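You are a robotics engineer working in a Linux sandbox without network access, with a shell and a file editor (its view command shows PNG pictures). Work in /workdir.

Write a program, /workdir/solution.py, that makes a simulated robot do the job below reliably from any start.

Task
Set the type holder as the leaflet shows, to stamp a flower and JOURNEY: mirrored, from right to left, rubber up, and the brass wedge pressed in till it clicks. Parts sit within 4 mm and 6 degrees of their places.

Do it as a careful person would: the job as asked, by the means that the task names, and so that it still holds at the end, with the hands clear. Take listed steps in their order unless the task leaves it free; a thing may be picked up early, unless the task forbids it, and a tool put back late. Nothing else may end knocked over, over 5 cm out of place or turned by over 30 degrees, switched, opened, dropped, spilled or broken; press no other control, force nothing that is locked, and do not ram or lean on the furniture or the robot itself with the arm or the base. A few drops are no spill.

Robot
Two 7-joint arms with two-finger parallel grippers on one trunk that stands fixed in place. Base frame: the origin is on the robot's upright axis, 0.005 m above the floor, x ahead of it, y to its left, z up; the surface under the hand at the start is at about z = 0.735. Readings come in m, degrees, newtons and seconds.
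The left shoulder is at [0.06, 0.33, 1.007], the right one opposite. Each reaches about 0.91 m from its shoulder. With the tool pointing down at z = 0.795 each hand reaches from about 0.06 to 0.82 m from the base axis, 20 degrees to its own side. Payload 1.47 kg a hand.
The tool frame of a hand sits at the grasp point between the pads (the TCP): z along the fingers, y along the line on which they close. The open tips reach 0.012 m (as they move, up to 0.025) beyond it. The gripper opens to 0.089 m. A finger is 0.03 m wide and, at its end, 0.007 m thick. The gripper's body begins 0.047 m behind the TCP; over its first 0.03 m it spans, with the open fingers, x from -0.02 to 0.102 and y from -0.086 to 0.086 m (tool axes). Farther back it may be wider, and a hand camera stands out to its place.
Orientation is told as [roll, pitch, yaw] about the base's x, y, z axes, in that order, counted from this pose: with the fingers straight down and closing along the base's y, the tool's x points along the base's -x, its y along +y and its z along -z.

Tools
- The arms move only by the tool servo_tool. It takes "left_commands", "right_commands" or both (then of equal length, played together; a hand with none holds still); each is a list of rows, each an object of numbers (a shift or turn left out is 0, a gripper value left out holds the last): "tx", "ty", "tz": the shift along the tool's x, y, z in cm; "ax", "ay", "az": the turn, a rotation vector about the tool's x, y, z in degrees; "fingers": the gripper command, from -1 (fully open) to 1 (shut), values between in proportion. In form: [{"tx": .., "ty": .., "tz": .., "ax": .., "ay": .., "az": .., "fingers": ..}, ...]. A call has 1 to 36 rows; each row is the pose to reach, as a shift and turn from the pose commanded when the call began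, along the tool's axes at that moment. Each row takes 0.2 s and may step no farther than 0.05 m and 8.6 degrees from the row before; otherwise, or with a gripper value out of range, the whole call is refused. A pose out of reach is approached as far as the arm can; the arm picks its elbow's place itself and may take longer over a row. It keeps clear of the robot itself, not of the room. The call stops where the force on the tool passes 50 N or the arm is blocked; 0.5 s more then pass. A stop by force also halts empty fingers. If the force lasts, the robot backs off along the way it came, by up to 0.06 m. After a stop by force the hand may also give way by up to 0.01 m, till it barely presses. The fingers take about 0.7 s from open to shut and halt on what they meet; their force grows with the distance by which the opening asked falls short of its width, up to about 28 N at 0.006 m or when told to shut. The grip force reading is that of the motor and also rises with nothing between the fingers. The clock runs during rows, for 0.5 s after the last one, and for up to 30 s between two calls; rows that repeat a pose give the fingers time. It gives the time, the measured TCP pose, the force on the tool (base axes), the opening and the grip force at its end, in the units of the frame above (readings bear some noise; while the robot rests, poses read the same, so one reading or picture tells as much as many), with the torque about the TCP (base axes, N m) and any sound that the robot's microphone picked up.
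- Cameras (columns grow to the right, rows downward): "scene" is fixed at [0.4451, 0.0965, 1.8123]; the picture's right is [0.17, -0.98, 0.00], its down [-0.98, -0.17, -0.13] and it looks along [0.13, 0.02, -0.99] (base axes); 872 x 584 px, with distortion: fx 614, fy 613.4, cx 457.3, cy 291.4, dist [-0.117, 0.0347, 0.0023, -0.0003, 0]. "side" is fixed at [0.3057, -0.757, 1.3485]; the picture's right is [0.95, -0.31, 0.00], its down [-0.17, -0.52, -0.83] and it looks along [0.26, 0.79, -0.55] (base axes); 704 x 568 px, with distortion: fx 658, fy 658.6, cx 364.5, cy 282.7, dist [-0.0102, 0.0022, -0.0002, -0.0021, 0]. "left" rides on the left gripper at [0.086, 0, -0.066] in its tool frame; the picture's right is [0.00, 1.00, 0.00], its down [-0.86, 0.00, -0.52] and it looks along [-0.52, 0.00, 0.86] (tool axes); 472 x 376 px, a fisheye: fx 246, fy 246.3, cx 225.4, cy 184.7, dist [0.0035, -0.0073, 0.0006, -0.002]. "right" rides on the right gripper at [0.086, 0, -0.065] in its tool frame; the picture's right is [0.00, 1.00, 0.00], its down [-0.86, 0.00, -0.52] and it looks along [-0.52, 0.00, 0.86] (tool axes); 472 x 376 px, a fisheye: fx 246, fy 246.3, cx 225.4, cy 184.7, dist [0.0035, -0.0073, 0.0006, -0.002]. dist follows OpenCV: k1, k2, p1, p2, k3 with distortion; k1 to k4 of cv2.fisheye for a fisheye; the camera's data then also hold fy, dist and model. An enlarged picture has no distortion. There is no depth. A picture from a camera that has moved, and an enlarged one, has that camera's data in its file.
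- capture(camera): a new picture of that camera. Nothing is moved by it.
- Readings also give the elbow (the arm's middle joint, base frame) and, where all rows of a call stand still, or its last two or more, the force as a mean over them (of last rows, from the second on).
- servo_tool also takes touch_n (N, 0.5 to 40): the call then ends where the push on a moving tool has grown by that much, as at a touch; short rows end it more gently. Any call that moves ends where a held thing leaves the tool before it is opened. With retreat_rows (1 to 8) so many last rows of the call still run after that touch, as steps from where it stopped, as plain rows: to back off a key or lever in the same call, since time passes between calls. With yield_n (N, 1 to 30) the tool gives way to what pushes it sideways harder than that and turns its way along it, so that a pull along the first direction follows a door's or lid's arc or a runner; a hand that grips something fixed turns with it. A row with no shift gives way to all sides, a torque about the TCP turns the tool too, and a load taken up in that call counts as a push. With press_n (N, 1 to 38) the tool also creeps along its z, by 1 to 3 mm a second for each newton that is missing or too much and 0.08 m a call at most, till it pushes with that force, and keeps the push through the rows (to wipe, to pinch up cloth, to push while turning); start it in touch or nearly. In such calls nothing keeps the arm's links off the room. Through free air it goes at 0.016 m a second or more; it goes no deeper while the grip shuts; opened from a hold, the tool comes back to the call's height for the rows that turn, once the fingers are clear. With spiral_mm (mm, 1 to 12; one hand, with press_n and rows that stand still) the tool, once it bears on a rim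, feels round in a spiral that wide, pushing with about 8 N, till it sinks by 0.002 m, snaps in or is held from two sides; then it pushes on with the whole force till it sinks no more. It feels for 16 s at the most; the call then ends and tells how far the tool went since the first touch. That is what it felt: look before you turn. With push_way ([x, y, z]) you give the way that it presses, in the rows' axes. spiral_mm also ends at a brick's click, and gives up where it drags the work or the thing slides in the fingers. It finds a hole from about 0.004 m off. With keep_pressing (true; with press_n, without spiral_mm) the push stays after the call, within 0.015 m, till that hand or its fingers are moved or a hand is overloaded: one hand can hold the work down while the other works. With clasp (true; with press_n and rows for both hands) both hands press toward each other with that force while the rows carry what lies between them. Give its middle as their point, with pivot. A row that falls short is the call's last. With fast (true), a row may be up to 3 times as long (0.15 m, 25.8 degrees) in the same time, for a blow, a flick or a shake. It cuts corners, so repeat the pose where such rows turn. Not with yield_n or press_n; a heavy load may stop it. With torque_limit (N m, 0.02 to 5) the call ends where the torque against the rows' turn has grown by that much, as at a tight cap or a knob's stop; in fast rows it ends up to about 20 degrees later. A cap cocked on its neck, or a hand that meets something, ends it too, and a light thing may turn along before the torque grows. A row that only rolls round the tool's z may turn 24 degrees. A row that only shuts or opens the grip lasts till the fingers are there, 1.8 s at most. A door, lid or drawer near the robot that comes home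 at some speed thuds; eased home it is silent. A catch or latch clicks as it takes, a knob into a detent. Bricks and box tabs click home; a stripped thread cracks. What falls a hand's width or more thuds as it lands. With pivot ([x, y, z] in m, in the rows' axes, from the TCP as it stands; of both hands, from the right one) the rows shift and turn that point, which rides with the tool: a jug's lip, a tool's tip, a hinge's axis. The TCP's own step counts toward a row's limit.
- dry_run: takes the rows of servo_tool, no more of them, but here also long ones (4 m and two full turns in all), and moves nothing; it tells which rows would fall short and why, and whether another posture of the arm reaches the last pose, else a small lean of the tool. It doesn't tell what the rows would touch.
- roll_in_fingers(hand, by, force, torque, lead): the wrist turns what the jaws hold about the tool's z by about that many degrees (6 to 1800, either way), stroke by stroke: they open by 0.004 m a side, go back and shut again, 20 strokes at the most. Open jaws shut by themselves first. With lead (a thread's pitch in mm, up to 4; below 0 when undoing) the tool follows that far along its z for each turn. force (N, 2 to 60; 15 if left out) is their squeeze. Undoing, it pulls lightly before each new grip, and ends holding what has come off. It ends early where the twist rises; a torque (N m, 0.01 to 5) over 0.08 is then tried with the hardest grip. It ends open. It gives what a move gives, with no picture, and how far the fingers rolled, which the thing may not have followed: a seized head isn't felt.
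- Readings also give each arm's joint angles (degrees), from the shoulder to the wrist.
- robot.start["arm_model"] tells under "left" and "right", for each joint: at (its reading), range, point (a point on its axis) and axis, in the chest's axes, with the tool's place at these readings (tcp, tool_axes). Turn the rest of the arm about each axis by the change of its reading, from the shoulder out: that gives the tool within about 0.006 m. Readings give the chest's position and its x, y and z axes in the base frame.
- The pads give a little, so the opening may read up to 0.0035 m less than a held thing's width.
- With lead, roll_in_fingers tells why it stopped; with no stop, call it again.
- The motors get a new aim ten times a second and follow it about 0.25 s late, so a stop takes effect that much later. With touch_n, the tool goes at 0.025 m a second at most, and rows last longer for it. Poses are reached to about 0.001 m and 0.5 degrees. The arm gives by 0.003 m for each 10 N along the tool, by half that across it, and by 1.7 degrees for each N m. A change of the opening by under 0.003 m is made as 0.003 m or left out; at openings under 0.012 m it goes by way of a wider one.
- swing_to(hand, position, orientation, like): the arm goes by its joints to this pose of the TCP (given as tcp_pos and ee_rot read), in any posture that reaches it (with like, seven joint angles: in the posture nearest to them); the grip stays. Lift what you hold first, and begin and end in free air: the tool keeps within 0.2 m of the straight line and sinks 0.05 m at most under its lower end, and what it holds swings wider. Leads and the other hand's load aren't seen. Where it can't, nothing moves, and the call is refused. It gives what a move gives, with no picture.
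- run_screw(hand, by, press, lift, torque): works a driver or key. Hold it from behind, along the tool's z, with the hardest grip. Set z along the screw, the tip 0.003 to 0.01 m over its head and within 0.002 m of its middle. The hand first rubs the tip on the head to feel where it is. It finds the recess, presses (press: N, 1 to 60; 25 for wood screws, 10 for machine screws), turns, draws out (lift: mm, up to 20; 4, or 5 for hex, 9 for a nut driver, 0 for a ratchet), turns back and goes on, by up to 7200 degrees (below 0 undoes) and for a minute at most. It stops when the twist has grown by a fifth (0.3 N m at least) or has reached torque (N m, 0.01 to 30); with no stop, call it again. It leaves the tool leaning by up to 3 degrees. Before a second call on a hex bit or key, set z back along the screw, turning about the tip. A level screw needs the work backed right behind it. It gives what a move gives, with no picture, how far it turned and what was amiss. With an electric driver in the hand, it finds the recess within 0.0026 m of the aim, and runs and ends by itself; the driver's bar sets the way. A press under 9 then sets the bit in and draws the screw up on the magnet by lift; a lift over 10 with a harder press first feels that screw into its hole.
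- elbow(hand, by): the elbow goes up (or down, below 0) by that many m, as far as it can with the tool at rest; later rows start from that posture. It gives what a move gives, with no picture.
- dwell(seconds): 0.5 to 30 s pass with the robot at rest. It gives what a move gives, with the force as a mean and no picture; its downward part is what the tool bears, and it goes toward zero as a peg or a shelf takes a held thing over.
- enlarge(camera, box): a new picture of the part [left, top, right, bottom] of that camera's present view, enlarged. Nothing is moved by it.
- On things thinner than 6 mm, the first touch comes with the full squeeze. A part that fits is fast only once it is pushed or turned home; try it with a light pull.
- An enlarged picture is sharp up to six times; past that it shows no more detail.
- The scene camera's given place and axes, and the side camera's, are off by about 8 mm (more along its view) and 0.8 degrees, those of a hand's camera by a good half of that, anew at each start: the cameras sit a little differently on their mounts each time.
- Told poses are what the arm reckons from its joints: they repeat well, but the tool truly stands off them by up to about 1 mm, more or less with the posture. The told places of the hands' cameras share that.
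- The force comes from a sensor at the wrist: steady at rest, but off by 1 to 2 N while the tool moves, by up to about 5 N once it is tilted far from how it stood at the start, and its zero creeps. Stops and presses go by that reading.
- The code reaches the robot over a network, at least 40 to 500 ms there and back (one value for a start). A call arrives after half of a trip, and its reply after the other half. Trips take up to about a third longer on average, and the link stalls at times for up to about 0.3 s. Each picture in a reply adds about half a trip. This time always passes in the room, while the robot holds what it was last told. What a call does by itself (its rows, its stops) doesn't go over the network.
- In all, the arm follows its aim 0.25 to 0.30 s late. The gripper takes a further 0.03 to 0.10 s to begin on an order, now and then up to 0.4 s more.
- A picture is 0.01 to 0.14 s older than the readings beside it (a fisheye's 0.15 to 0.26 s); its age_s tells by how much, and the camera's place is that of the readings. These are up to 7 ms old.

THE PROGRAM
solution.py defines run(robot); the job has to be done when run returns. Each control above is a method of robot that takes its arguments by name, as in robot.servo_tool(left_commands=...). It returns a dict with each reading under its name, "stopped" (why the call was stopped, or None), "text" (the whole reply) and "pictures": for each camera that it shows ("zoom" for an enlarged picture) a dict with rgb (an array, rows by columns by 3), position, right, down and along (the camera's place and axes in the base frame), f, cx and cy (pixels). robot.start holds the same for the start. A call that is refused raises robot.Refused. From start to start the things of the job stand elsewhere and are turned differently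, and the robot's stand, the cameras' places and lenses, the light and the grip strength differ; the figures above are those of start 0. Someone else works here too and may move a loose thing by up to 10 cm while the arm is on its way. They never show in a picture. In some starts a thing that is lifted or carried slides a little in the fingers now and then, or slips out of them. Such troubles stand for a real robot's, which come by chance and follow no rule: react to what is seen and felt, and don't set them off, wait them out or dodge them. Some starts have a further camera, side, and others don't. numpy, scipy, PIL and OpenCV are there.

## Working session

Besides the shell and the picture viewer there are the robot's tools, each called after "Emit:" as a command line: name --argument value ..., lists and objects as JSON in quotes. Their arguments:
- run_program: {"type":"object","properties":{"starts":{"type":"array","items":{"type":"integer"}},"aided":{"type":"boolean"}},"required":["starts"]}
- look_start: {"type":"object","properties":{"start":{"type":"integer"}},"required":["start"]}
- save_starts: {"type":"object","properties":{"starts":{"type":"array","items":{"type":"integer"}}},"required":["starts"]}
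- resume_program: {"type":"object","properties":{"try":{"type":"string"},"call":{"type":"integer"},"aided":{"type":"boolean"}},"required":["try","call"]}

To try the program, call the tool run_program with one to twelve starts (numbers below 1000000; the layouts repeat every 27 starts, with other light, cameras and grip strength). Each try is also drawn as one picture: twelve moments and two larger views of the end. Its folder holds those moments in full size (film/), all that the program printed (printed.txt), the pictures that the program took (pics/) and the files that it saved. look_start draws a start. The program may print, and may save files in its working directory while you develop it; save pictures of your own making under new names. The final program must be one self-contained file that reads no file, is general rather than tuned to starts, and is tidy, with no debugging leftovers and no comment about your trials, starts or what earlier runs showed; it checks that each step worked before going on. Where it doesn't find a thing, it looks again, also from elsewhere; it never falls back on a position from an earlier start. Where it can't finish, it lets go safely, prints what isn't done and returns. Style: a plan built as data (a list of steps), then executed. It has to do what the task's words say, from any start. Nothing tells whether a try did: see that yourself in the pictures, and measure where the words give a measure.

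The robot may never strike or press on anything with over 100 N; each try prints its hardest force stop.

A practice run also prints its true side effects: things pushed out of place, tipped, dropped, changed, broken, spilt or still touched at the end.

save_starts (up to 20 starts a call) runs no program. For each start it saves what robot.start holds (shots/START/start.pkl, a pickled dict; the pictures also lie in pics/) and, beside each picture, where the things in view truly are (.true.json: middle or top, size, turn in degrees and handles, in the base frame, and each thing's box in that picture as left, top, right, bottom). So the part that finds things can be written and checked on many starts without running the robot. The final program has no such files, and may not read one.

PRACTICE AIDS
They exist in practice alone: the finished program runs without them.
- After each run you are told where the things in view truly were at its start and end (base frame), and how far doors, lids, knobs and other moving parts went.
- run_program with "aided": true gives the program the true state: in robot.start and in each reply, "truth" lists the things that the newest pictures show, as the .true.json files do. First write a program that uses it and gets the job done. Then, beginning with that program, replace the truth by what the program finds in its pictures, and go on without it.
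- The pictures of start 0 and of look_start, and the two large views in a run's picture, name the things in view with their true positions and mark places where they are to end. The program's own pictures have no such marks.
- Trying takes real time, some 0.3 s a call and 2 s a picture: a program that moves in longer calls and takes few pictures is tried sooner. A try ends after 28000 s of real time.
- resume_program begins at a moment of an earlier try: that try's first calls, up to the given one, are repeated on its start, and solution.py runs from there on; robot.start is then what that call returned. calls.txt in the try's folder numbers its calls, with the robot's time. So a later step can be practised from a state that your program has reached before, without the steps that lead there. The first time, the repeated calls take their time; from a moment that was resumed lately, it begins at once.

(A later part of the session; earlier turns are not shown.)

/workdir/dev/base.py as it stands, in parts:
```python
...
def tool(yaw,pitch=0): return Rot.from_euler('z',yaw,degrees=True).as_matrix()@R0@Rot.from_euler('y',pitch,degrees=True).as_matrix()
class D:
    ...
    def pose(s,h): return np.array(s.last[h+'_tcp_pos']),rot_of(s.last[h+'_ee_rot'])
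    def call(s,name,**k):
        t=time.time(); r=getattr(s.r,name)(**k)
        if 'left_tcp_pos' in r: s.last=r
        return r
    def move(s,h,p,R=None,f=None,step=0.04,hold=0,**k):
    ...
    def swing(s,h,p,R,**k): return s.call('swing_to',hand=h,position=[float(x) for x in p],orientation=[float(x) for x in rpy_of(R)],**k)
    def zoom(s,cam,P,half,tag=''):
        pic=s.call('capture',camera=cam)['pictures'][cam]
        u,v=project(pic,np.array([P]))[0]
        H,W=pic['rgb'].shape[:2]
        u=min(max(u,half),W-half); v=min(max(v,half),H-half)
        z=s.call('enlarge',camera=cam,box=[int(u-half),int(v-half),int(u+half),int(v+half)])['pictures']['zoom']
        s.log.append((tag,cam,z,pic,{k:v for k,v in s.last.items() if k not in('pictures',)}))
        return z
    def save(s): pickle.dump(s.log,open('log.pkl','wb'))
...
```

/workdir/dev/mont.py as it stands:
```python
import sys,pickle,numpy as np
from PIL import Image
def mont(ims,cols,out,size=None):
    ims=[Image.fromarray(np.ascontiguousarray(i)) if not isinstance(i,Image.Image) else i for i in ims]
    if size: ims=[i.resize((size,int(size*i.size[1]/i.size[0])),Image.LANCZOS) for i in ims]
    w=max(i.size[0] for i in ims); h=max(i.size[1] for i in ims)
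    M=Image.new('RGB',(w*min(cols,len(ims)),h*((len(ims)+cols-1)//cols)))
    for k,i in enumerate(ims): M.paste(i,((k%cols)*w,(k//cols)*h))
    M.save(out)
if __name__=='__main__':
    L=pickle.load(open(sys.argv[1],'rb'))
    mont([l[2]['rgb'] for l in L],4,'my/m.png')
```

View /workdir/my/m.png

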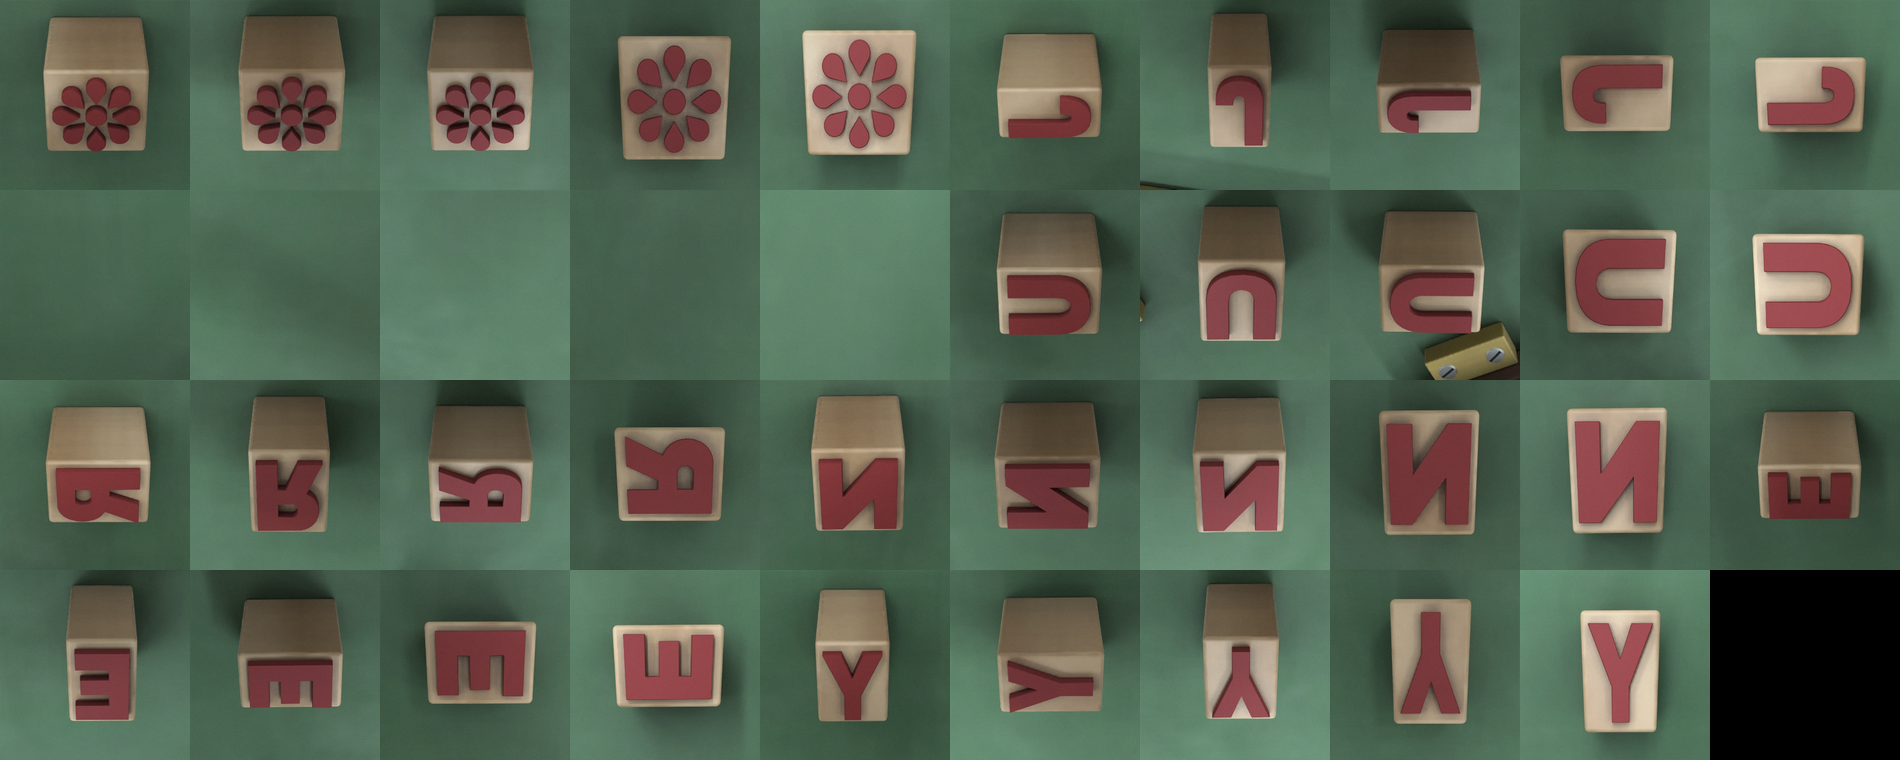

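View /workdir/my/m2.png

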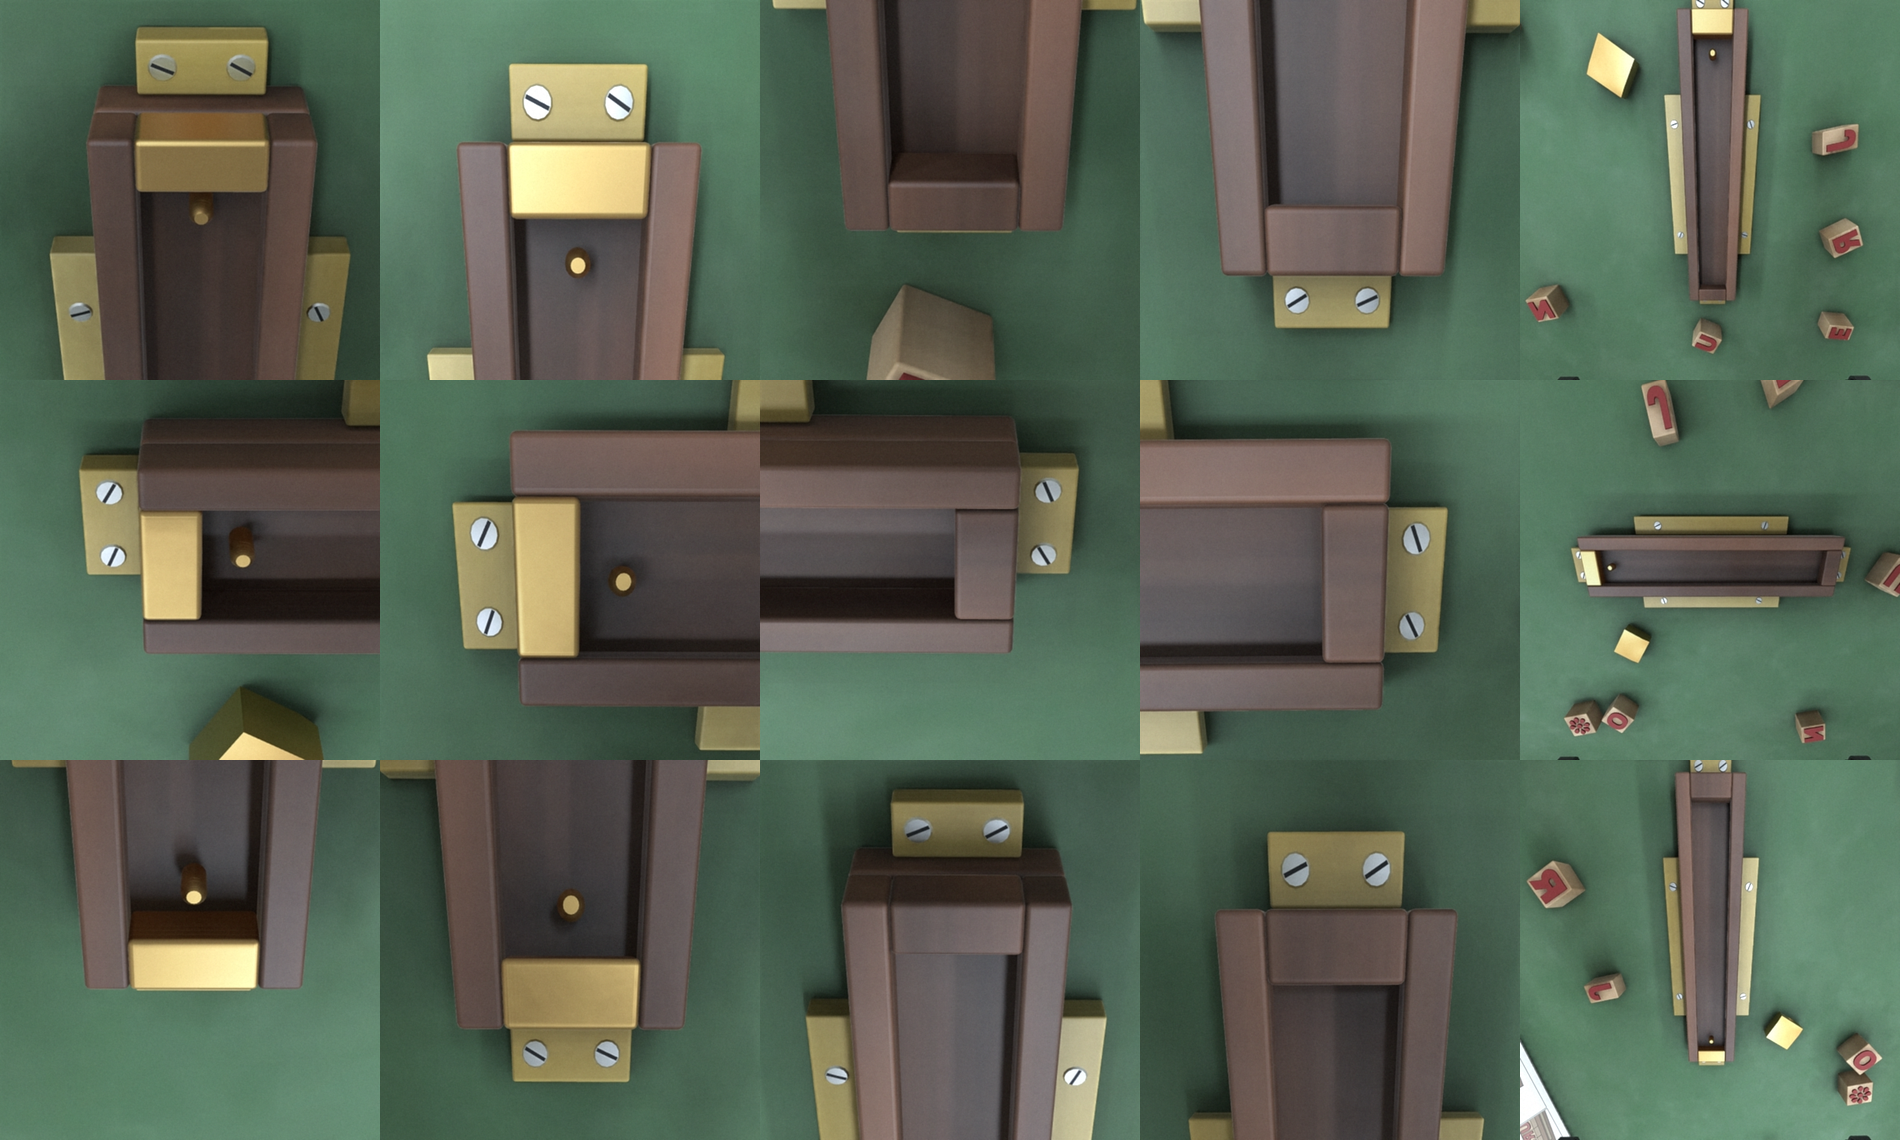

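```bash
cd /workdir; cat dev/base.py > solution.py; cat >> solution.py <<'EOF'
def run(robot):
    d=D(robot)
    h='right'
    d.swing('left',[0.3,0.55,1.0],tool(0))
    d.move(h,[0.5,-0.1,0.9],tool(-90))
    def truth(name):
        for t in d.call('capture',camera='scene')['truth']+d.call('capture',camera=h)['truth']:
            if t['name']==name: return t
    def turn_to(yaw,p,pitch=0):
        cur=d.yaw
        n=int(np.ceil(abs(yaw-cur)/120))
        for i in range(1,n):
            d.move(h,d.pose(h)[0],tool(cur+(yaw-cur)*i/n))
        d.move(h,p,tool(yaw,pitch),hold=2); d.yaw=yaw
    d.yaw=-90
    for name in ('flower type block','letter j type block','letter o type block','letter n type block','brass wedge'):
        for rep in range(2):
            t=truth(name)
            c=np.array(t['centre'])+[0,0,0.0135]
            y0=(t['yaw']+45)%90-45-90
            p=d.pose(h)[0]; d.move(h,[p[0],p[1],c[2]+0.08])
            turn_to(y0,c+[0,0,0.08])
            turn_to(y0,c+[0,0,0.045])
        if name[7] in 'jn' or name[0]=='f': continue
        for k in range(4):
            yaw=y0-90*k+45
            yaw=y0-90*k if k<3 else y0+90
            R=tool(yaw)
            turn_to(yaw,c+[0,0,0.045 if name[0]!='b' else 0.02])
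            d.zoom(h,c-[0,0,0.008],38,name+' obl')
        for k in (2,0):
            yaw=y0-90*k; R=tool(yaw)
            p=c+[0,0,0.05]-R[:,0]*0.082
            turn_to(yaw,p)
            d.zoom(h,c,38,name+' top')
    # side view of the wedge with a tilted hand
    R=tool(t['yaw']+90,15); 
    # fingertips against the table
    spot=np.array([0.45,-0.33,0.0]); z0=t['foot_top_z'][0]
    turn_to(-90,spot+[0,0,z0+0.09])
    for f in (1,0.75,0.5,0.25,0,-0.5,-1):
        d.move(h,spot+[0,0,z0+0.03],tool(-90),f=f,hold=4)
        r=d.move(h,spot+[0,0,z0+0.005],step=0.0007,touch_n=2)
        r2=d.call('dwell',seconds=0.6)
        print(f,r['stopped'],r2['right_tcp_pos'],r2['right_force'],r2['right_finger_gap'],z0)
        if f==1: print(r['text']); print(r2['text'])
        p=d.pose(h)[0]
        for k in range(2):
            r=d.move(h,d.pose(h)[0]-[0,0,0.001],hold=2); print('    ',r['right_tcp_pos'],r['right_force'])
        d.move(h,spot+[0,0,z0+0.03])
    # the gripper seen by the other hand
    d.move(h,[0.45,-0.1,0.9],tool(-90),f=0.2,hold=3)
    r=d.swing('left',[0.45,0.15,0.9],tool(90,-55) ); print(r['text'])
    for yaw in (-90,0):
        d.move(h,[0.45,-0.1,0.9],tool(yaw),hold=2)
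        d.zoom('left',np.array([0.45,-0.1,0.97]),130,'gripper')
    d.save()
EOF
```

```text
(no output)
```

Emit:
run_program --starts '[19]' --aided true

```text
start 19: the program crashed; ended at 140 s after 113 calls; force stops 0; side effects: none; picture: runs/005_start19/film.png
truly, at the start (base frame, m): flower type block middle [0.436, 0.045, 0.756], turned 6.0 degrees; letter j type block middle [0.652, -0.078, 0.756], turned 95.0 degrees; letter o type block middle [0.445, -0.085, 0.756], turned 121.0 degrees; letter u type block middle [0.543, -0.237, 0.756], turned 58.0 degrees; letter r type block middle [0.665, -0.15, 0.756], turned 112.0 degrees; letter n type block middle [0.399, -0.184, 0.756], turned 5.0 degrees; letter e type block middle [0.67, -0.239, 0.756], turned -102.0 degrees; letter y type block middle [0.515, 0.143, 0.756], turned 8.0 degrees; brass wedge middle [0.506, -0.022, 0.75], turned -128.0 degrees; type holder middle [0.563, -0.099, 0.754], turned -96.0 degrees; leaflet middle [0.843, -0.058, 0.871], turned -88.0 degrees
truly, at the end (base frame, m): flower type block middle [0.499, 0.051, 0.756], turned 18.0 degrees; letter j type block middle [0.652, -0.078, 0.756], turned 95.0 degrees; letter o type block middle [0.445, -0.085, 0.756], turned 121.0 degrees; letter u type block middle [0.543, -0.237, 0.756], turned 58.0 degrees; letter r type block middle [0.665, -0.15, 0.756], turned 112.0 degrees; letter n type block middle [0.399, -0.184, 0.756], turned 5.0 degrees; letter e type block middle [0.67, -0.239, 0.756], turned -102.0 degrees; letter y type block middle [0.515, 0.143, 0.756], turned 8.0 degrees; brass wedge middle [0.506, -0.022, 0.75], turned -128.0 degrees; type holder middle [0.563, -0.099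, 0.754], turned -96.0 degrees
sp_force: 22.6
right_joint angles: [12.6, 8.9, -12.0, 145.5, 4.3, 26.1, -93.3]
right_elbow: [0.156, -0.32, 1.2881]
right joints allow a turn about the tool's z of: [310.0, -90.0]
chest position: [-0.0001, 0.0001, 1.0071]
chest axes: [[1.0, 0.0, 0.0], [0.0, 1.0, 0.0], [0.0, 0.0, 1.0]]
stopped in row 10 (right hand): the force on the tool changed by as much as was asked; the commanded pose now lies on the row's line, as far along as the tool got
time_s: 126.2
left_tcp_pos: [0.2999, 0.5499, 1.0001]
left_ee_rot: [0.0, -0.1, 0.1]
left_force: [-0.1, 0.4, 0.0]
left_mean force: [-0.13, 0.34, 0.03]
left_moment: [-0.06, 0.0, 0.01]
left_finger_gap: 0.0888
left_grasp_force: 0.0
left_joint angles: [-126.9, -69.8, 52.5, 134.0, 49.1, 99.9, 88.7]
left_elbow: [0.2522, 0.1438, 1.1379]
right_tcp_pos: [0.45, -0.3302, 0.7669]
right_ee_rot: [-0.2, 0.0, -89.9]
right_force: [-0.5, -0.2, 1.6]
right_mean force: [-0.35, -0.18, 1.59]
right_moment: [0.01, -0.07, 0.01]
right_finger_gap: 0.0
right_grasp_force: 22.3
right_joint angles: [12.6, 8.9, -12.0, 145.5, 4.3, 26.1, -93.3]
right_elbow: [0.156, -0.32, 1.2881]
chest position: [-0.0001, 0.0001, 1.0071]
chest axes: [[1.0, 0.0, 0.0], [0.0, 1.0, 0.0], [0.0, 0.0, 1.0]]
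     [0.45, -0.3302, 0.7668] [-1.1, -0.1, 3.3]
     [0.45, -0.3302, 0.7668] [-2.1, -0.2, 5.8]
0.75 stopped in row 11 (right hand): the force on the tool changed by as much as was asked; the commanded pose now lies on the row's line, as far along as the tool got [0.4495, -0.3301, 0.7678] [-0.6, -0.3, 0.5] 0.0108 0.743
     [0.4496, -0.3301, 0.7677] [-1.2, -0.2, 2.9]
     [0.4498, -0.3301, 0.7677] [-2.2, -0.2, 5.4]
Traceback (most recent call last):
  File "solution.py", line 86, in run
    r=d.move(h,spot+[0,0,z0+0.005],step=0.0007,touch_n=2)
  File "solution.py", line 23, in move
    return s.call('servo_tool',**{h+'_commands':rows},**k)
           ~~~~~~^^^^^^^^^^^^^^^^^^^^^^^^^^^^^^^^^^^^^^^^^
  File "solution.py", line 11, in call
    t=time.time(); r=getattr(s.r,name)(**k)
                     ~~~~~~~~~~~~~~~~~^^^^^
Refused: the rows must be a list of 1 to 36 entries
```

```bash
cd /workdir; sed -i 's/step=0.0007,touch_n=2/step=0.0008,touch_n=2/; s/r=d.swing(.left.,\[0.45,0.15,0.9\],tool(90,-55) )/d.save(); r=d.swing("left",[0.45,0.15,0.9],tool(90,55),like=[-20,30,0,100,0,50,0])/' solution.py; sed -i "s/d.swing('left',\[0.3,0.55,1.0\],tool(0))/d.swing('left',[0.3,0.55,1.0],tool(90),like=[-40,0,0,130,0,50,50])/" solution.py; grep -n "swing\|0.0008" solution.py
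```

```text
24:    def swing(s,h,p,R,**k): return s.call('swing_to',hand=h,position=[float(x) for x in p],orientation=[float(x) for x in rpy_of(R)],**k)
47:    d.swing('left',[0.3,0.55,1.0],tool(90),like=[-40,0,0,130,0,50,50])
86:        r=d.move(h,spot+[0,0,z0+0.005],step=0.0008,touch_n=2)
96:    d.save(); r=d.swing("left",[0.45,0.15,0.9],tool(90,55),like=[-20,30,0,100,0,50,0]); print(r['text'])
```

Emit:
run_program --starts '[19]' --aided true

```text
start 19: the program ran to its end; ended at 195 s after 149 calls; force stops 0; side effects: none; picture: runs/006_start19/film.png
truly, at the start (base frame, m): flower type block middle [0.436, 0.045, 0.756], turned 6.0 degrees; letter j type block middle [0.652, -0.078, 0.756], turned 95.0 degrees; letter o type block middle [0.445, -0.085, 0.756], turned 121.0 degrees; letter u type block middle [0.543, -0.237, 0.756], turned 58.0 degrees; letter r type block middle [0.665, -0.15, 0.756], turned 112.0 degrees; letter n type block middle [0.399, -0.184, 0.756], turned 5.0 degrees; letter e type block middle [0.67, -0.239, 0.756], turned -102.0 degrees; letter y type block middle [0.515, 0.143, 0.756], turned 8.0 degrees; brass wedge middle [0.506, -0.022, 0.75], turned -128.0 degrees; type holder middle [0.563, -0.099, 0.754], turned -96.0 degrees; leaflet middle [0.843, -0.058, 0.871], turned -88.0 degrees
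truly, at the end (base frame, m): flower type block middle [0.436, 0.045, 0.756], turned 6.0 degrees; letter j type block middle [0.626, -0.125, 0.756], turned 97.0 degrees; letter o type block middle [0.445, -0.085, 0.756], turned 121.0 degrees; letter u type block middle [0.543, -0.237, 0.756], turned 58.0 degrees; letter r type block middle [0.665, -0.15, 0.756], turned 112.0 degrees; letter n type block middle [0.399, -0.184, 0.756], turned 5.0 degrees; letter e type block middle [0.67, -0.239, 0.756], turned -102.0 degrees; letter y type block middle [0.515, 0.143, 0.756], turned 8.0 degrees; brass wedge middle [0.506, -0.022, 0.75], turned -128.0 degrees; type holder middle [0.563, -0.099, 0.754], turned -96.0 degrees; leaflet middle [0.843, -0.058, 0.871], turned -88.0 degrees
se now lies on the row's line, as far along as the tool got [0.45, -0.3303, 0.7677] [-0.4, -0.2, 0.8] 0.0108 0.743
     [0.4501, -0.3302, 0.7677] [-1.1, -0.3, 3.2]
     [0.4501, -0.3302, 0.7677] [-2.3, -0.2, 5.9]
0.5 stopped in row 9 (right hand): the force on the tool changed by as much as was asked; the commanded pose now lies on the row's line, as far along as the tool got [0.4497, -0.3302, 0.768] [-0.4, 0.1, 0.2] 0.022 0.743
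     [0.4498, -0.3302, 0.7679] [-1.0, -0.4, 2.5]
     [0.4499, -0.3302, 0.7679] [-2.0, -0.5, 5.2]
0.25 stopped in row 9 (right hand): the force on the tool changed by as much as was asked; the commanded pose now lies on the row's line, as far along as the tool got [0.45, -0.3307, 0.7674] [-0.4, -0.2, 1.1] 0.0328 0.743
     [0.45, -0.3307, 0.7674] [-1.0, 0.0, 3.0]
     [0.4501, -0.3306, 0.7673] [-2.1, -0.1, 5.4]
0 stopped in row 10 (right hand): the force on the tool changed by as much as was asked; the commanded pose now lies on the row's line, as far along as the tool got [0.4499, -0.3293, 0.7665] [-0.3, -0.3, 0.3] 0.044 0.743
     [0.45, -0.3293, 0.7664] [-0.7, -0.6, 2.9]
     [0.4502, -0.3293, 0.7663] [-1.7, -0.7, 5.4]
-0.5 stopped in row 17 (right hand): the force on the tool changed by as much as was asked; the commanded pose now lies on the row's line, as far along as the tool got [0.4504, -0.3297, 0.762] [-0.1, -0.4, 0.6] 0.0668 0.743
     [0.4505, -0.3298, 0.7619] [-0.6, -0.5, 2.7]
     [0.4506, -0.3298, 0.7618] [0.3, -0.9, 4.3]
-1 stopped in row 26 (right hand): the force on the tool changed by as much as was asked; the commanded pose now lies on the row's line, as far along as the tool got [0.4507, -0.3299, 0.7549] [-0.3, 0.0, 0.7] 0.0888 0.743
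     [0.4507, -0.3298, 0.7549] [-1.1, 0.2, 3.1]
     [0.4507, -0.3298, 0.7548] [-2.3, 0.2, 5.7]
time_s: 189.5
left_tcp_pos: [0.4501, 0.1503, 0.8999]
left_ee_rot: [-0.1, 55.0, 89.9]
left_force: [0.1, 0.7, -0.8]
left_moment: [-0.19, 0.02, -0.06]
left_finger_gap: 0.0888
left_grasp_force: 0.0
left_joint angles: [-86.0, 56.6, 89.7, 145.1, -3.1, 31.7, -85.5]
left_elbow: [0.1287, 0.57, 1.1681]
right_tcp_pos: [0.4502, -0.1002, 0.8998]
right_ee_rot: [0.1, -0.1, -90.0]
right_force: [-0.5, -0.4, 0.0]
right_moment: [0.07, -0.08, 0.01]
right_finger_gap: 0.0352
right_grasp_force: 0.1
right_joint angles: [24.5, 1.5, 6.1, 126.9, -0.4, 51.6, -59.2]
right_elbow: [0.1121, -0.3001, 1.2991]
chest position: [-0.0001, 0.0001, 1.0071]
chest axes: [[1.0, 0.0001, 0.0], [-0.0001, 1.0, 0.0], [0.0, 0.0, 1.0]]
```

```bash
cd /workdir; python3 dev/mont.py runs/006_start19/log.pkl
```

```text
(no output)
```

View /workdir/my/m.png

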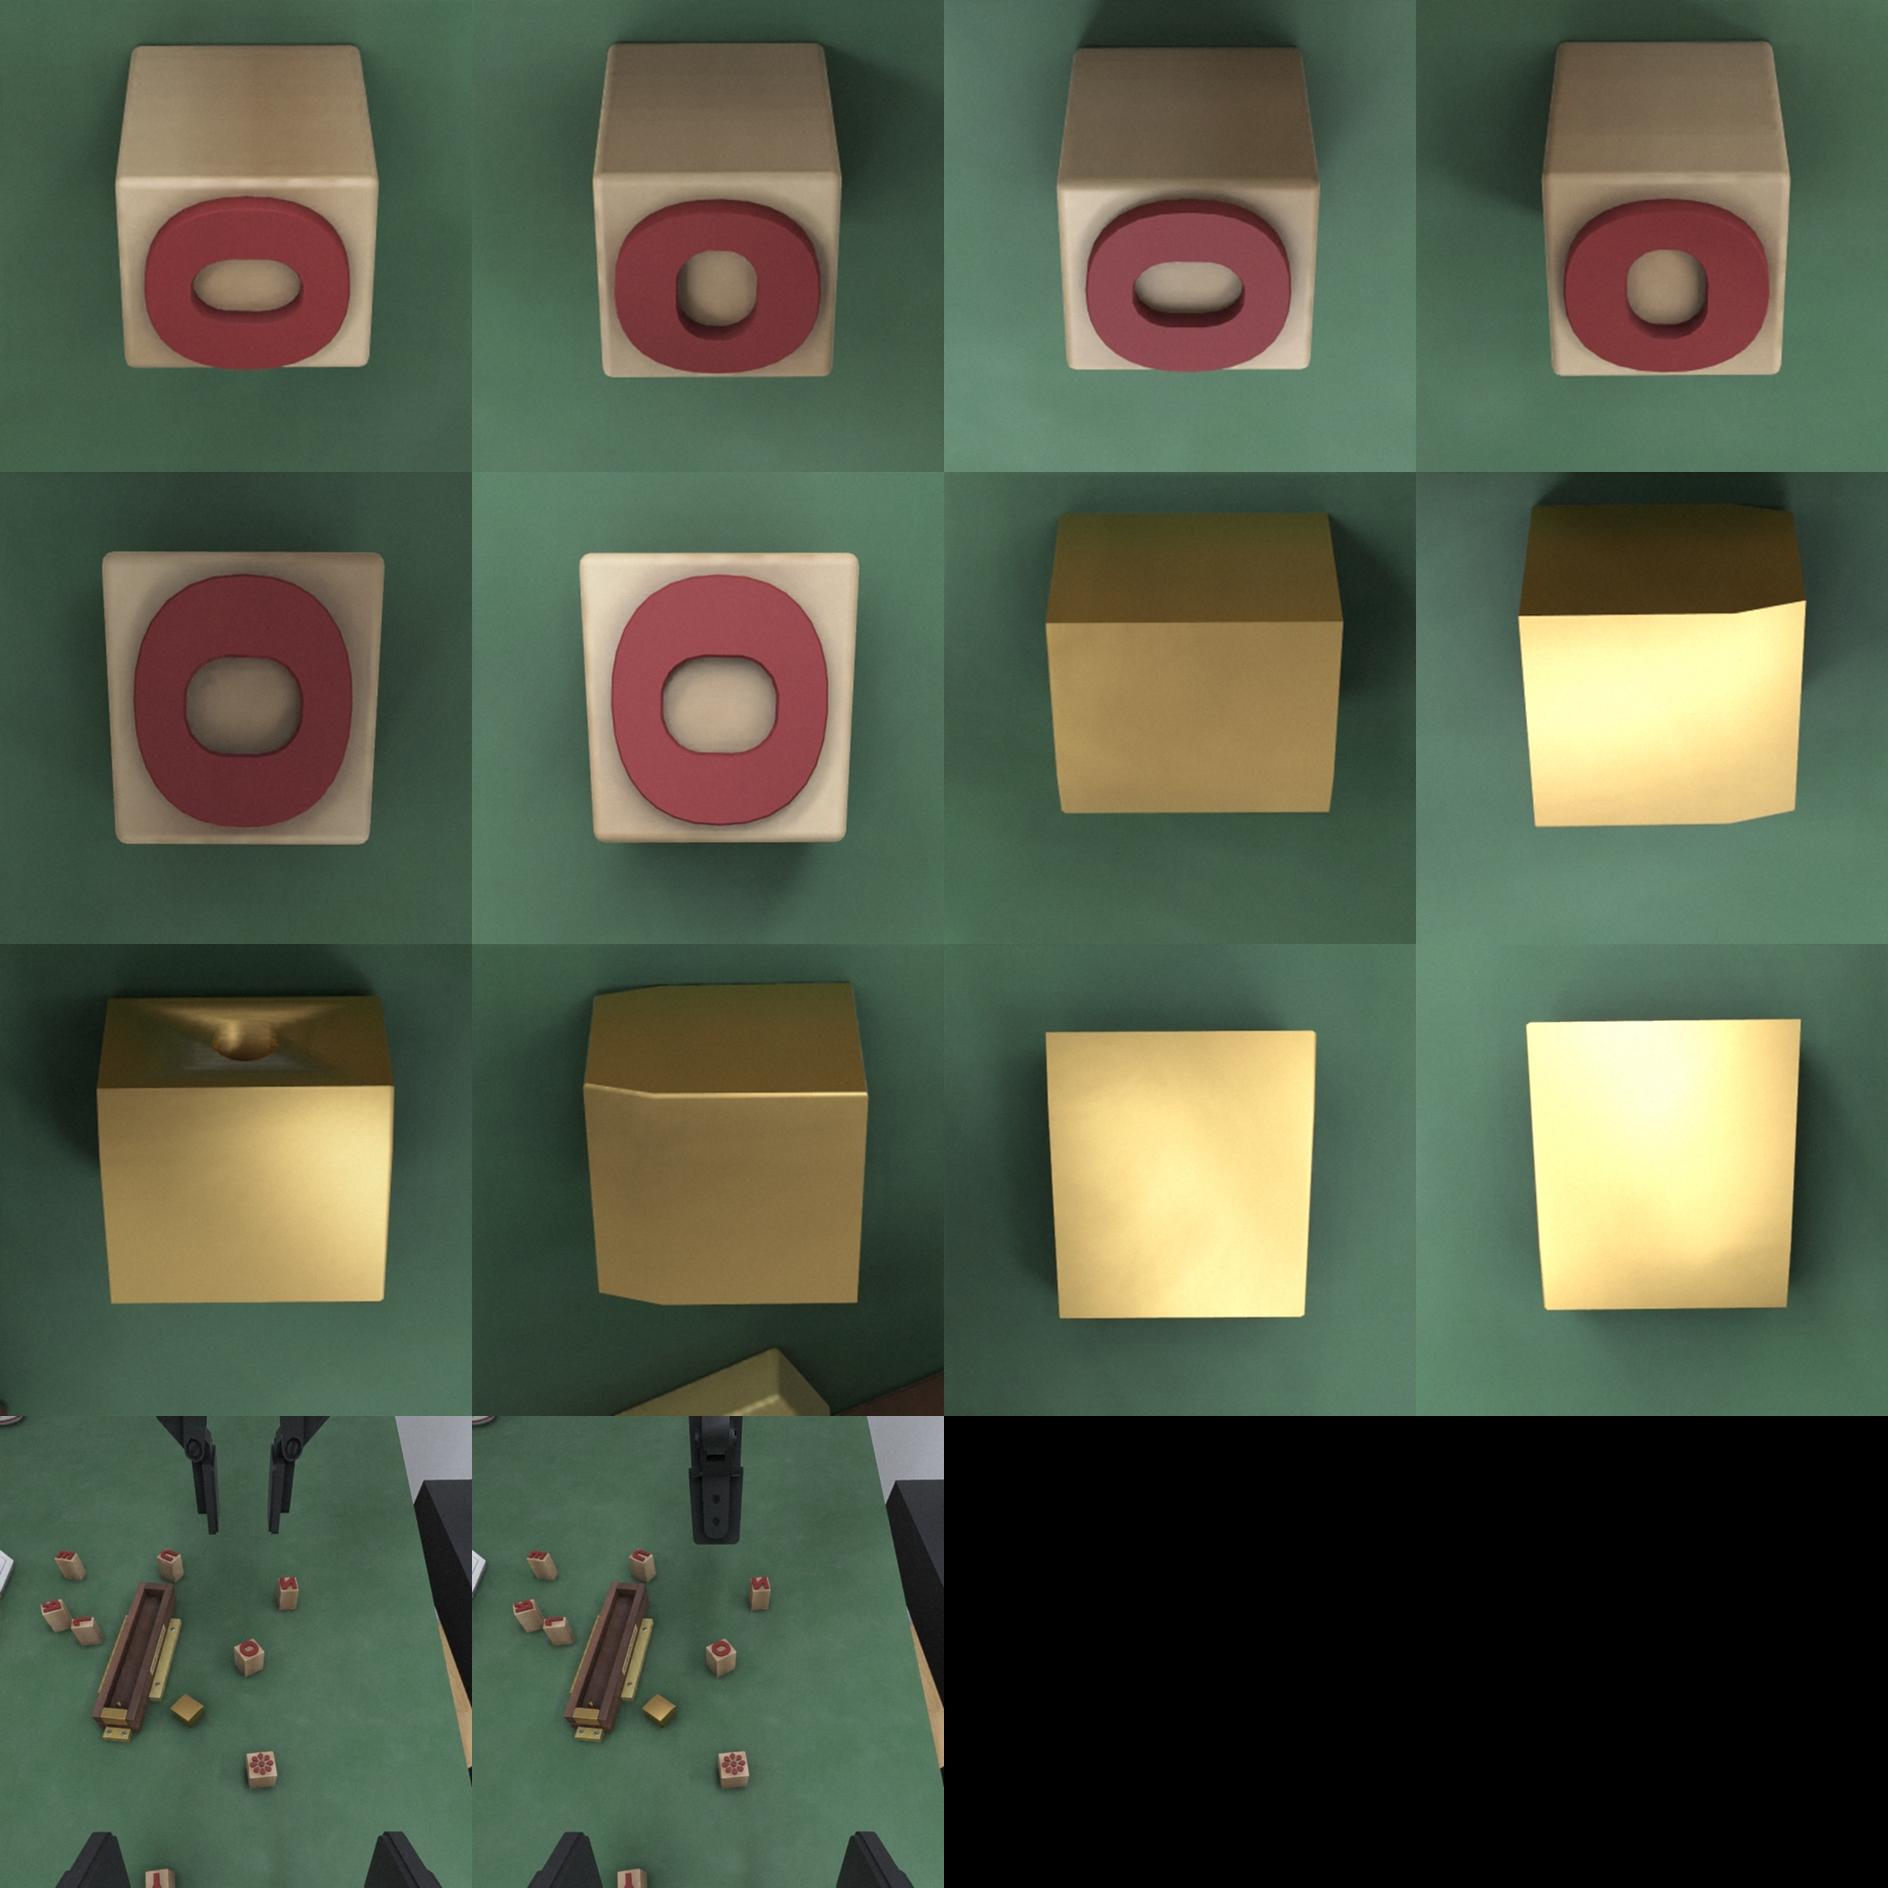

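```bash
cd /workdir; cat > dev/meas.py <<'EOF'
import sys; sys.path.insert(0,'dev')
import pickle, json, numpy as np, cv2
from scipy.spatial.transform import Rotation as Rot
from scipy.optimize import least_squares
from mont import mont
def cam(pic,fix):
    A=np.array([pic['right'],pic['down'],pic['along']]).T
    u,_,vt=np.linalg.svd(A); A=u@vt
    return A@Rot.from_rotvec(fix[:3]).as_matrix(), pic['position']+A@fix[3:]
def proj(pic,fix,P):
    R,p=cam(pic,fix); X=(P-p)@R
    return X[:,:2]/X[:,2:]*pic['f']+[pic['cx'],pic['cy']], X[:,2]
def unproj(pic,fix,uv,z):
    R,p=cam(pic,fix); d=np.c_[(uv-[pic['cx'],pic['cy']])/pic['f'],np.ones(len(uv))]@R.T
    return p+d*((z-p[2])/d[:,2])[:,None]
def feats(pic):
    if 'F' not in pic:
        im=cv2.GaussianBlur(pic['rgb'].astype(np.float32),(0,0),0.8); L=np.log(im+4)
        pic['F']=dict(rg=L[...,0]-L[...,1],rgb=im,rb=L[...,0]-L[...,2])
    return pic['F']
def search(img,uv,n,reach,sign=-1):
    s=np.arange(-reach,reach+0.01,0.5)
    P=(uv[:,None]+s[None,:,None]*n[:,None]).astype(np.float32)
    V=cv2.remap(img,P[...,0],P[...,1],cv2.INTER_CUBIC,borderMode=cv2.BORDER_REPLICATE)
    D=V[:,2:]-V[:,:-2]
    D=np.linalg.norm(D,axis=2) if D.ndim==3 else D*sign
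    k=np.clip(D.argmax(1),1,D.shape[1]-2); i=np.arange(len(k))
    a,b,c=D[i,k-1],D[i,k],D[i,k+1]
    off=np.clip(0.5*(a-c)/np.minimum(a-2*b+c,-1e-9),-1,1)
    H,W=img.shape[:2]
    ok=(uv>3).all(1)&(uv[:,0]<W-4)&(uv[:,1]<H-4)
    return s[1:-1][k]+off*0.5, b*ok
def Rz(a): return Rot.from_euler('z',a).as_matrix()
def hull_samples(pic,fix,V,n=10):
    uv,_=proj(pic,fix,V); h=cv2.convexHull(uv.astype(np.float32),returnPoints=False)[:,0]
    out=[]
    for a,b in zip(h,np.roll(h,-1)):
        L=np.linalg.norm(uv[a]-uv[b])
        if L<12: continue
        d=(uv[b]-uv[a])/L; nn=np.array([d[1],-d[0]])
        if nn@(uv[a]-uv.mean(0))<0: nn=-nn
        for t in np.linspace(0.12,0.88,max(2,int(L/10))): out.append((a,b,t,*nn))
    o=np.array(out); return o[:,0].astype(int),o[:,1].astype(int),o[:,2:3],o[:,3:]
EOF
cat > dev/m1.py <<'EOF'
from meas import *
L=pickle.load(open('runs/004_start19/log.pkl','rb'))+[l for l in pickle.load(open('runs/006_start19/log.pkl','rb')) if 'letter o' in l[0]]
L=[l for i,l in enumerate(L) if 'block' in l[0] and not ('letter o' in l[0] and i<50)]
T={t['name']:t for t in json.load(open('shots/19/pics/000_scene.true.json'))['things']}
names=[n for n in T if 'block' in n]
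S=np.array([[x,y,z] for x in(-1,1) for y in (-1,1) for z in (0,1)],float)
x=np.r_[np.zeros(6),0.0236,0.0255,0.0008,[v for n in names for v in (*T[n]['centre'][:2],0.7427,np.radians(T[n]['yaw']),T[n]['size'][0])]]
def verts(x,k):
    d,h,r=x[6:9]; px,py,pz,a,w=x[9+5*k:14+5*k]
    V=S*[w/2-r,d/2-r,h-2*r]+[0,0,r]
    return V@Rz(a).T+[px,py,pz]
for it,reach in enumerate([70,40,20,10,5,3,3]):
    obs=[]
    for l in L:
        k=[i for i,n in enumerate(names) if l[0].startswith(n)][0]; pic=l[2]
        V=verts(x,k); a,b,t,n=hull_samples(pic,x[:6],V)
        uv,z=proj(pic,x[:6],V[a]*(1-t)+V[b]*t); uv=uv+n*(x[8]*pic['f']/z)[:,None]
        F=feats(pic); rg=F['rg']; t0=np.median(rg[:15]); f=np.clip(rg-t0,0,0.45)
        s,q=search(f if reach>3 else F['rgb'],uv,n,reach)
        # edges hidden by the raised glyph are left out
        red=cv2.dilate((rg-t0>0.85).astype(np.uint8),np.ones((9,9)))
        tg=uv+n*s[:,None]; ii=np.clip(tg.astype(int),0,471)
        ok=(q>0.03)&(red[ii[:,1],ii[:,0]]==0)
        obs.append((k,pic,a[ok],b[ok],t[ok],n[ok],tg[ok]))
    def res(x):
        o=[]
        for k,pic,a,b,t,n,tg in obs:
            V=verts(x,k); uv,z=proj(pic,x[:6],V[a]*(1-t)+V[b]*t)
            o.append(((uv-tg)*n).sum(1)+x[8]*pic['f']/z)
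        zs=x[11::5]; o.append((zs-zs.mean())*1e4)
        if it<3: o.append((x[6:9]-[0.0236,0.0255,0.0008])*1e5)
        return np.concatenate(o)
    r=least_squares(res,x,loss='soft_l1',f_scale=max(1,reach/8),x_scale=1e-3,max_nfev=15); x=r.x
    print(reach,np.median(np.abs(r.fun)),np.degrees(x[:3]).round(3),(x[3:9]*1000).round(2))
for k,n in enumerate(names): print(n,(x[9+5*k:12+5*k]*1000).round(2),np.degrees(x[12+5*k]).round(2),round(x[13+5*k]*1000,2),T[n]['centre'],T[n]['yaw'])
pickle.dump((x,names,[(l[0],{k:v for k,v in l[2].items() if k!='F'}) for l in L]),open('my/m1.pkl','wb'))
EOF
python3 dev/m1.py
```

```text
70 1.5055757591494574 [-0.213  0.048  0.033] [-0.82  0.1   3.   23.72 25.44  0.84]
40 1.3814147874390348 [-0.739  0.088  0.083] [ -0.92  14.9  -23.6   23.68  25.3    0.81]
20 1.2552324520661378 [-0.774  0.105  0.106] [ -0.96  12.89 -20.35  23.67  25.22   0.79]
10 0.9899774179631975 [-0.647  0.162  0.165] [ -1.12  10.63 -16.05  23.59  24.42   0.12]
5 0.9143894866564479 [-0.639  0.161  0.155] [ -1.12   9.68 -14.47  23.59  24.5    0.17]
3 0.8691749445095129 [-0.597  0.177  0.167] [ -1.16   9.61 -14.19  23.51  24.42   0.2 ]
3 0.8786370877717442 [-0.561  0.189  0.172] [ -1.18   9.87 -14.46  23.5   24.44   0.23]
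flower type block [435.54  45.03 764.72] 6.72 23.67 [0.436, 0.045, 0.756] 6.0
letter j type block [651.93 -78.1  763.49] 95.12 14.31 [0.652, -0.078, 0.756] 95.0
letter o type block [445.05 -84.87 765.09] 121.1 22.1 [0.445, -0.085, 0.756] 121.0
letter u type block [ 542.68 -237.31  764.76] 57.67 19.3 [0.543, -0.237, 0.756] 58.0
letter r type block [ 664.88 -149.96  764.96] 111.5 17.82 [0.665, -0.15, 0.756] 112.0
letter n type block [ 398.81 -183.85  765.49] 5.26 20.58 [0.399, -0.184, 0.756] 5.0
letter e type block [ 669.83 -239.29  764.76] -101.81 15.58 [0.67, -0.239, 0.756] -102.0
letter y type block [514.86 142.71 765.18] 8.35 16.75 [0.515, 0.143, 0.756] 8.0
```

```bash
cd /workdir; cat > dev/m2.py <<'EOF'
from meas import *
x,names,_=pickle.load(open('my/m1.pkl','rb'))
L=[l for l in pickle.load(open('runs/004_start19/log.pkl','rb')) if 'holder' in l[0]]
fix=x[:6].copy()
A=cam(L[0][2],np.zeros(6))[0]
fix[3:]+=A.T@[0,0,0.7427-np.mean(x[11::5])]
print(np.degrees(fix[:3]),fix[3:]*1000)
np.save('my/fix19.npy',fix)
# line model: name -> function(params)
P0=dict(x=0.563,y=-0.099,a=np.radians(-96),z=0.7653,L=0.190,W=0.0416,c=0.0245,eb=0.0105,ew=0.0105,pin=0.0185,pz=0.0025,pr=0.0013)
keys=list(P0); v=np.array([P0[k] for k in keys])
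def lines(v):
    p=dict(zip(keys,v)); l=p['L']/2; w=p['W']/2; c=p['c']/2; o=[]
    def seg(a,b,nrm,kind,n=12):
        for t in np.linspace(0.1,0.9,n): o.append((*(np.array(a)*(1-t)+np.array(b)*t),*nrm,kind))
    for s in(-1,1):
        seg((-l,s*w,0),(-l+0.03,s*w,0),(0,s,0),0); seg((l,s*w,0),(l-0.03,s*w,0),(0,s,0),0)
        for e in(-1,1): seg((e*l,s*(c+0.001),0),(e*l,s*w,0),(e,0,0),0,6)
        seg((-l,s*c,0),(-l+p['eb'],s*c,0),(0,s,0),1,6)
    seg((-l+p['eb'],-c,0),(-l+p['eb'],c,0),(1,0,0),0)
    seg((l-p['ew'],-c,0),(l-p['ew'],c,0),(-1,0,0),0)
    for t in np.linspace(0,2*np.pi,12,endpoint=False): o.append((-l+p['pin']+p['pr']*np.cos(t),p['pr']*np.sin(t),-p['pz'],np.cos(t),np.sin(t),0,1))
    o=np.array(o); R=Rz(p['a'])
    return o[:,:3]@R.T+[p['x'],p['y'],p['z']],o[:,3:6]@R.T,o[:,6]
for reach in(14,10,6,4,3):
    obs=[]
    for l in L:
        pic=l[2]; P,N,kind=lines(v); C=cam(pic,fix)[1]
        uv,z=proj(pic,fix,P); Tn=np.cross(N,[0,0,1]); t=proj(pic,fix,P+Tn*1e-4)[0]-uv; t/=np.linalg.norm(t,axis=1)[:,None]
        n=np.c_[t[:,1],-t[:,0]]; n*=np.sign(((proj(pic,fix,P+N*1e-4)[0]-uv)*n).sum(1))[:,None]
        d=C-P; d/=np.linalg.norm(d,axis=1)[:,None]
        s,q=search(feats(pic)['rgb'],uv,n,reach if 'all' not in l[0] else max(2,reach//3))
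        ok=(q>4)&((kind==1)|((d*N).sum(1)<0.05))
        obs.append((pic,ok,n[ok],(uv+n*s[:,None])[ok]))
    def res(v):
        P,N,_=lines(v)
        return np.concatenate([((proj(pic,fix,P[ok])[0]-tg)*n).sum(1) for pic,ok,n,tg in obs])
    r=least_squares(res,v,loss='soft_l1',f_scale=1,x_scale=1e-3); v=r.x
    print(np.median(np.abs(r.fun)).round(2),{k:round(float(np.degrees(a) if k=='a' else a*1000),2) for k,a in zip(keys,v)})
ims=[]
for l,(pic,ok,n,tg) in zip(L,obs):
    im=cv2.resize(pic['rgb'],None,fx=2,fy=2); uv=proj(pic,fix,lines(v)[0])[0]
    for u in uv[ok]: cv2.circle(im,tuple(int(a) for a in u*2+0.5),2,(0,255,255),-1)
    ims.append(im)
mont([ims[i] for i in(0,1,3,5,6,13)],3,'my/m.png',640)
EOF
python3 dev/m2.py
```

```text
[-0.56098867  0.18897001  0.17193161] [-1.22284272 -1.58032488  4.44649003]
1.56 {'x': 563.44, 'y': -98.78, 'a': -96.2, 'z': 764.57, 'L': 189.19, 'W': 40.67, 'c': 23.0, 'eb': 10.51, 'ew': 9.95, 'pin': 18.68, 'pz': 1.44, 'pr': 0.79}
1.57 {'x': 563.47, 'y': -98.74, 'a': -96.22, 'z': 764.67, 'L': 189.04, 'W': 40.67, 'c': 23.06, 'eb': 10.47, 'ew': 9.73, 'pin': 18.72, 'pz': 1.6, 'pr': 0.87}
1.38 {'x': 563.48, 'y': -98.69, 'a': -96.22, 'z': 764.78, 'L': 188.91, 'W': 40.6, 'c': 22.89, 'eb': 10.44, 'ew': 9.42, 'pin': 18.62, 'pz': 2.5, 'pr': 1.1}
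1.28 {'x': 563.5, 'y': -98.64, 'a': -96.24, 'z': 764.83, 'L': 188.76, 'W': 40.66, 'c': 22.9, 'eb': 10.46, 'ew': 9.19, 'pin': 18.65, 'pz': 2.75, 'pr': 1.24}
1.17 {'x': 563.51, 'y': -98.58, 'a': -96.25, 'z': 764.91, 'L': 188.63, 'W': 40.63, 'c': 23.16, 'eb': 10.4, 'ew': 8.96, 'pin': 18.68, 'pz': 2.89, 'pr': 1.32}
```

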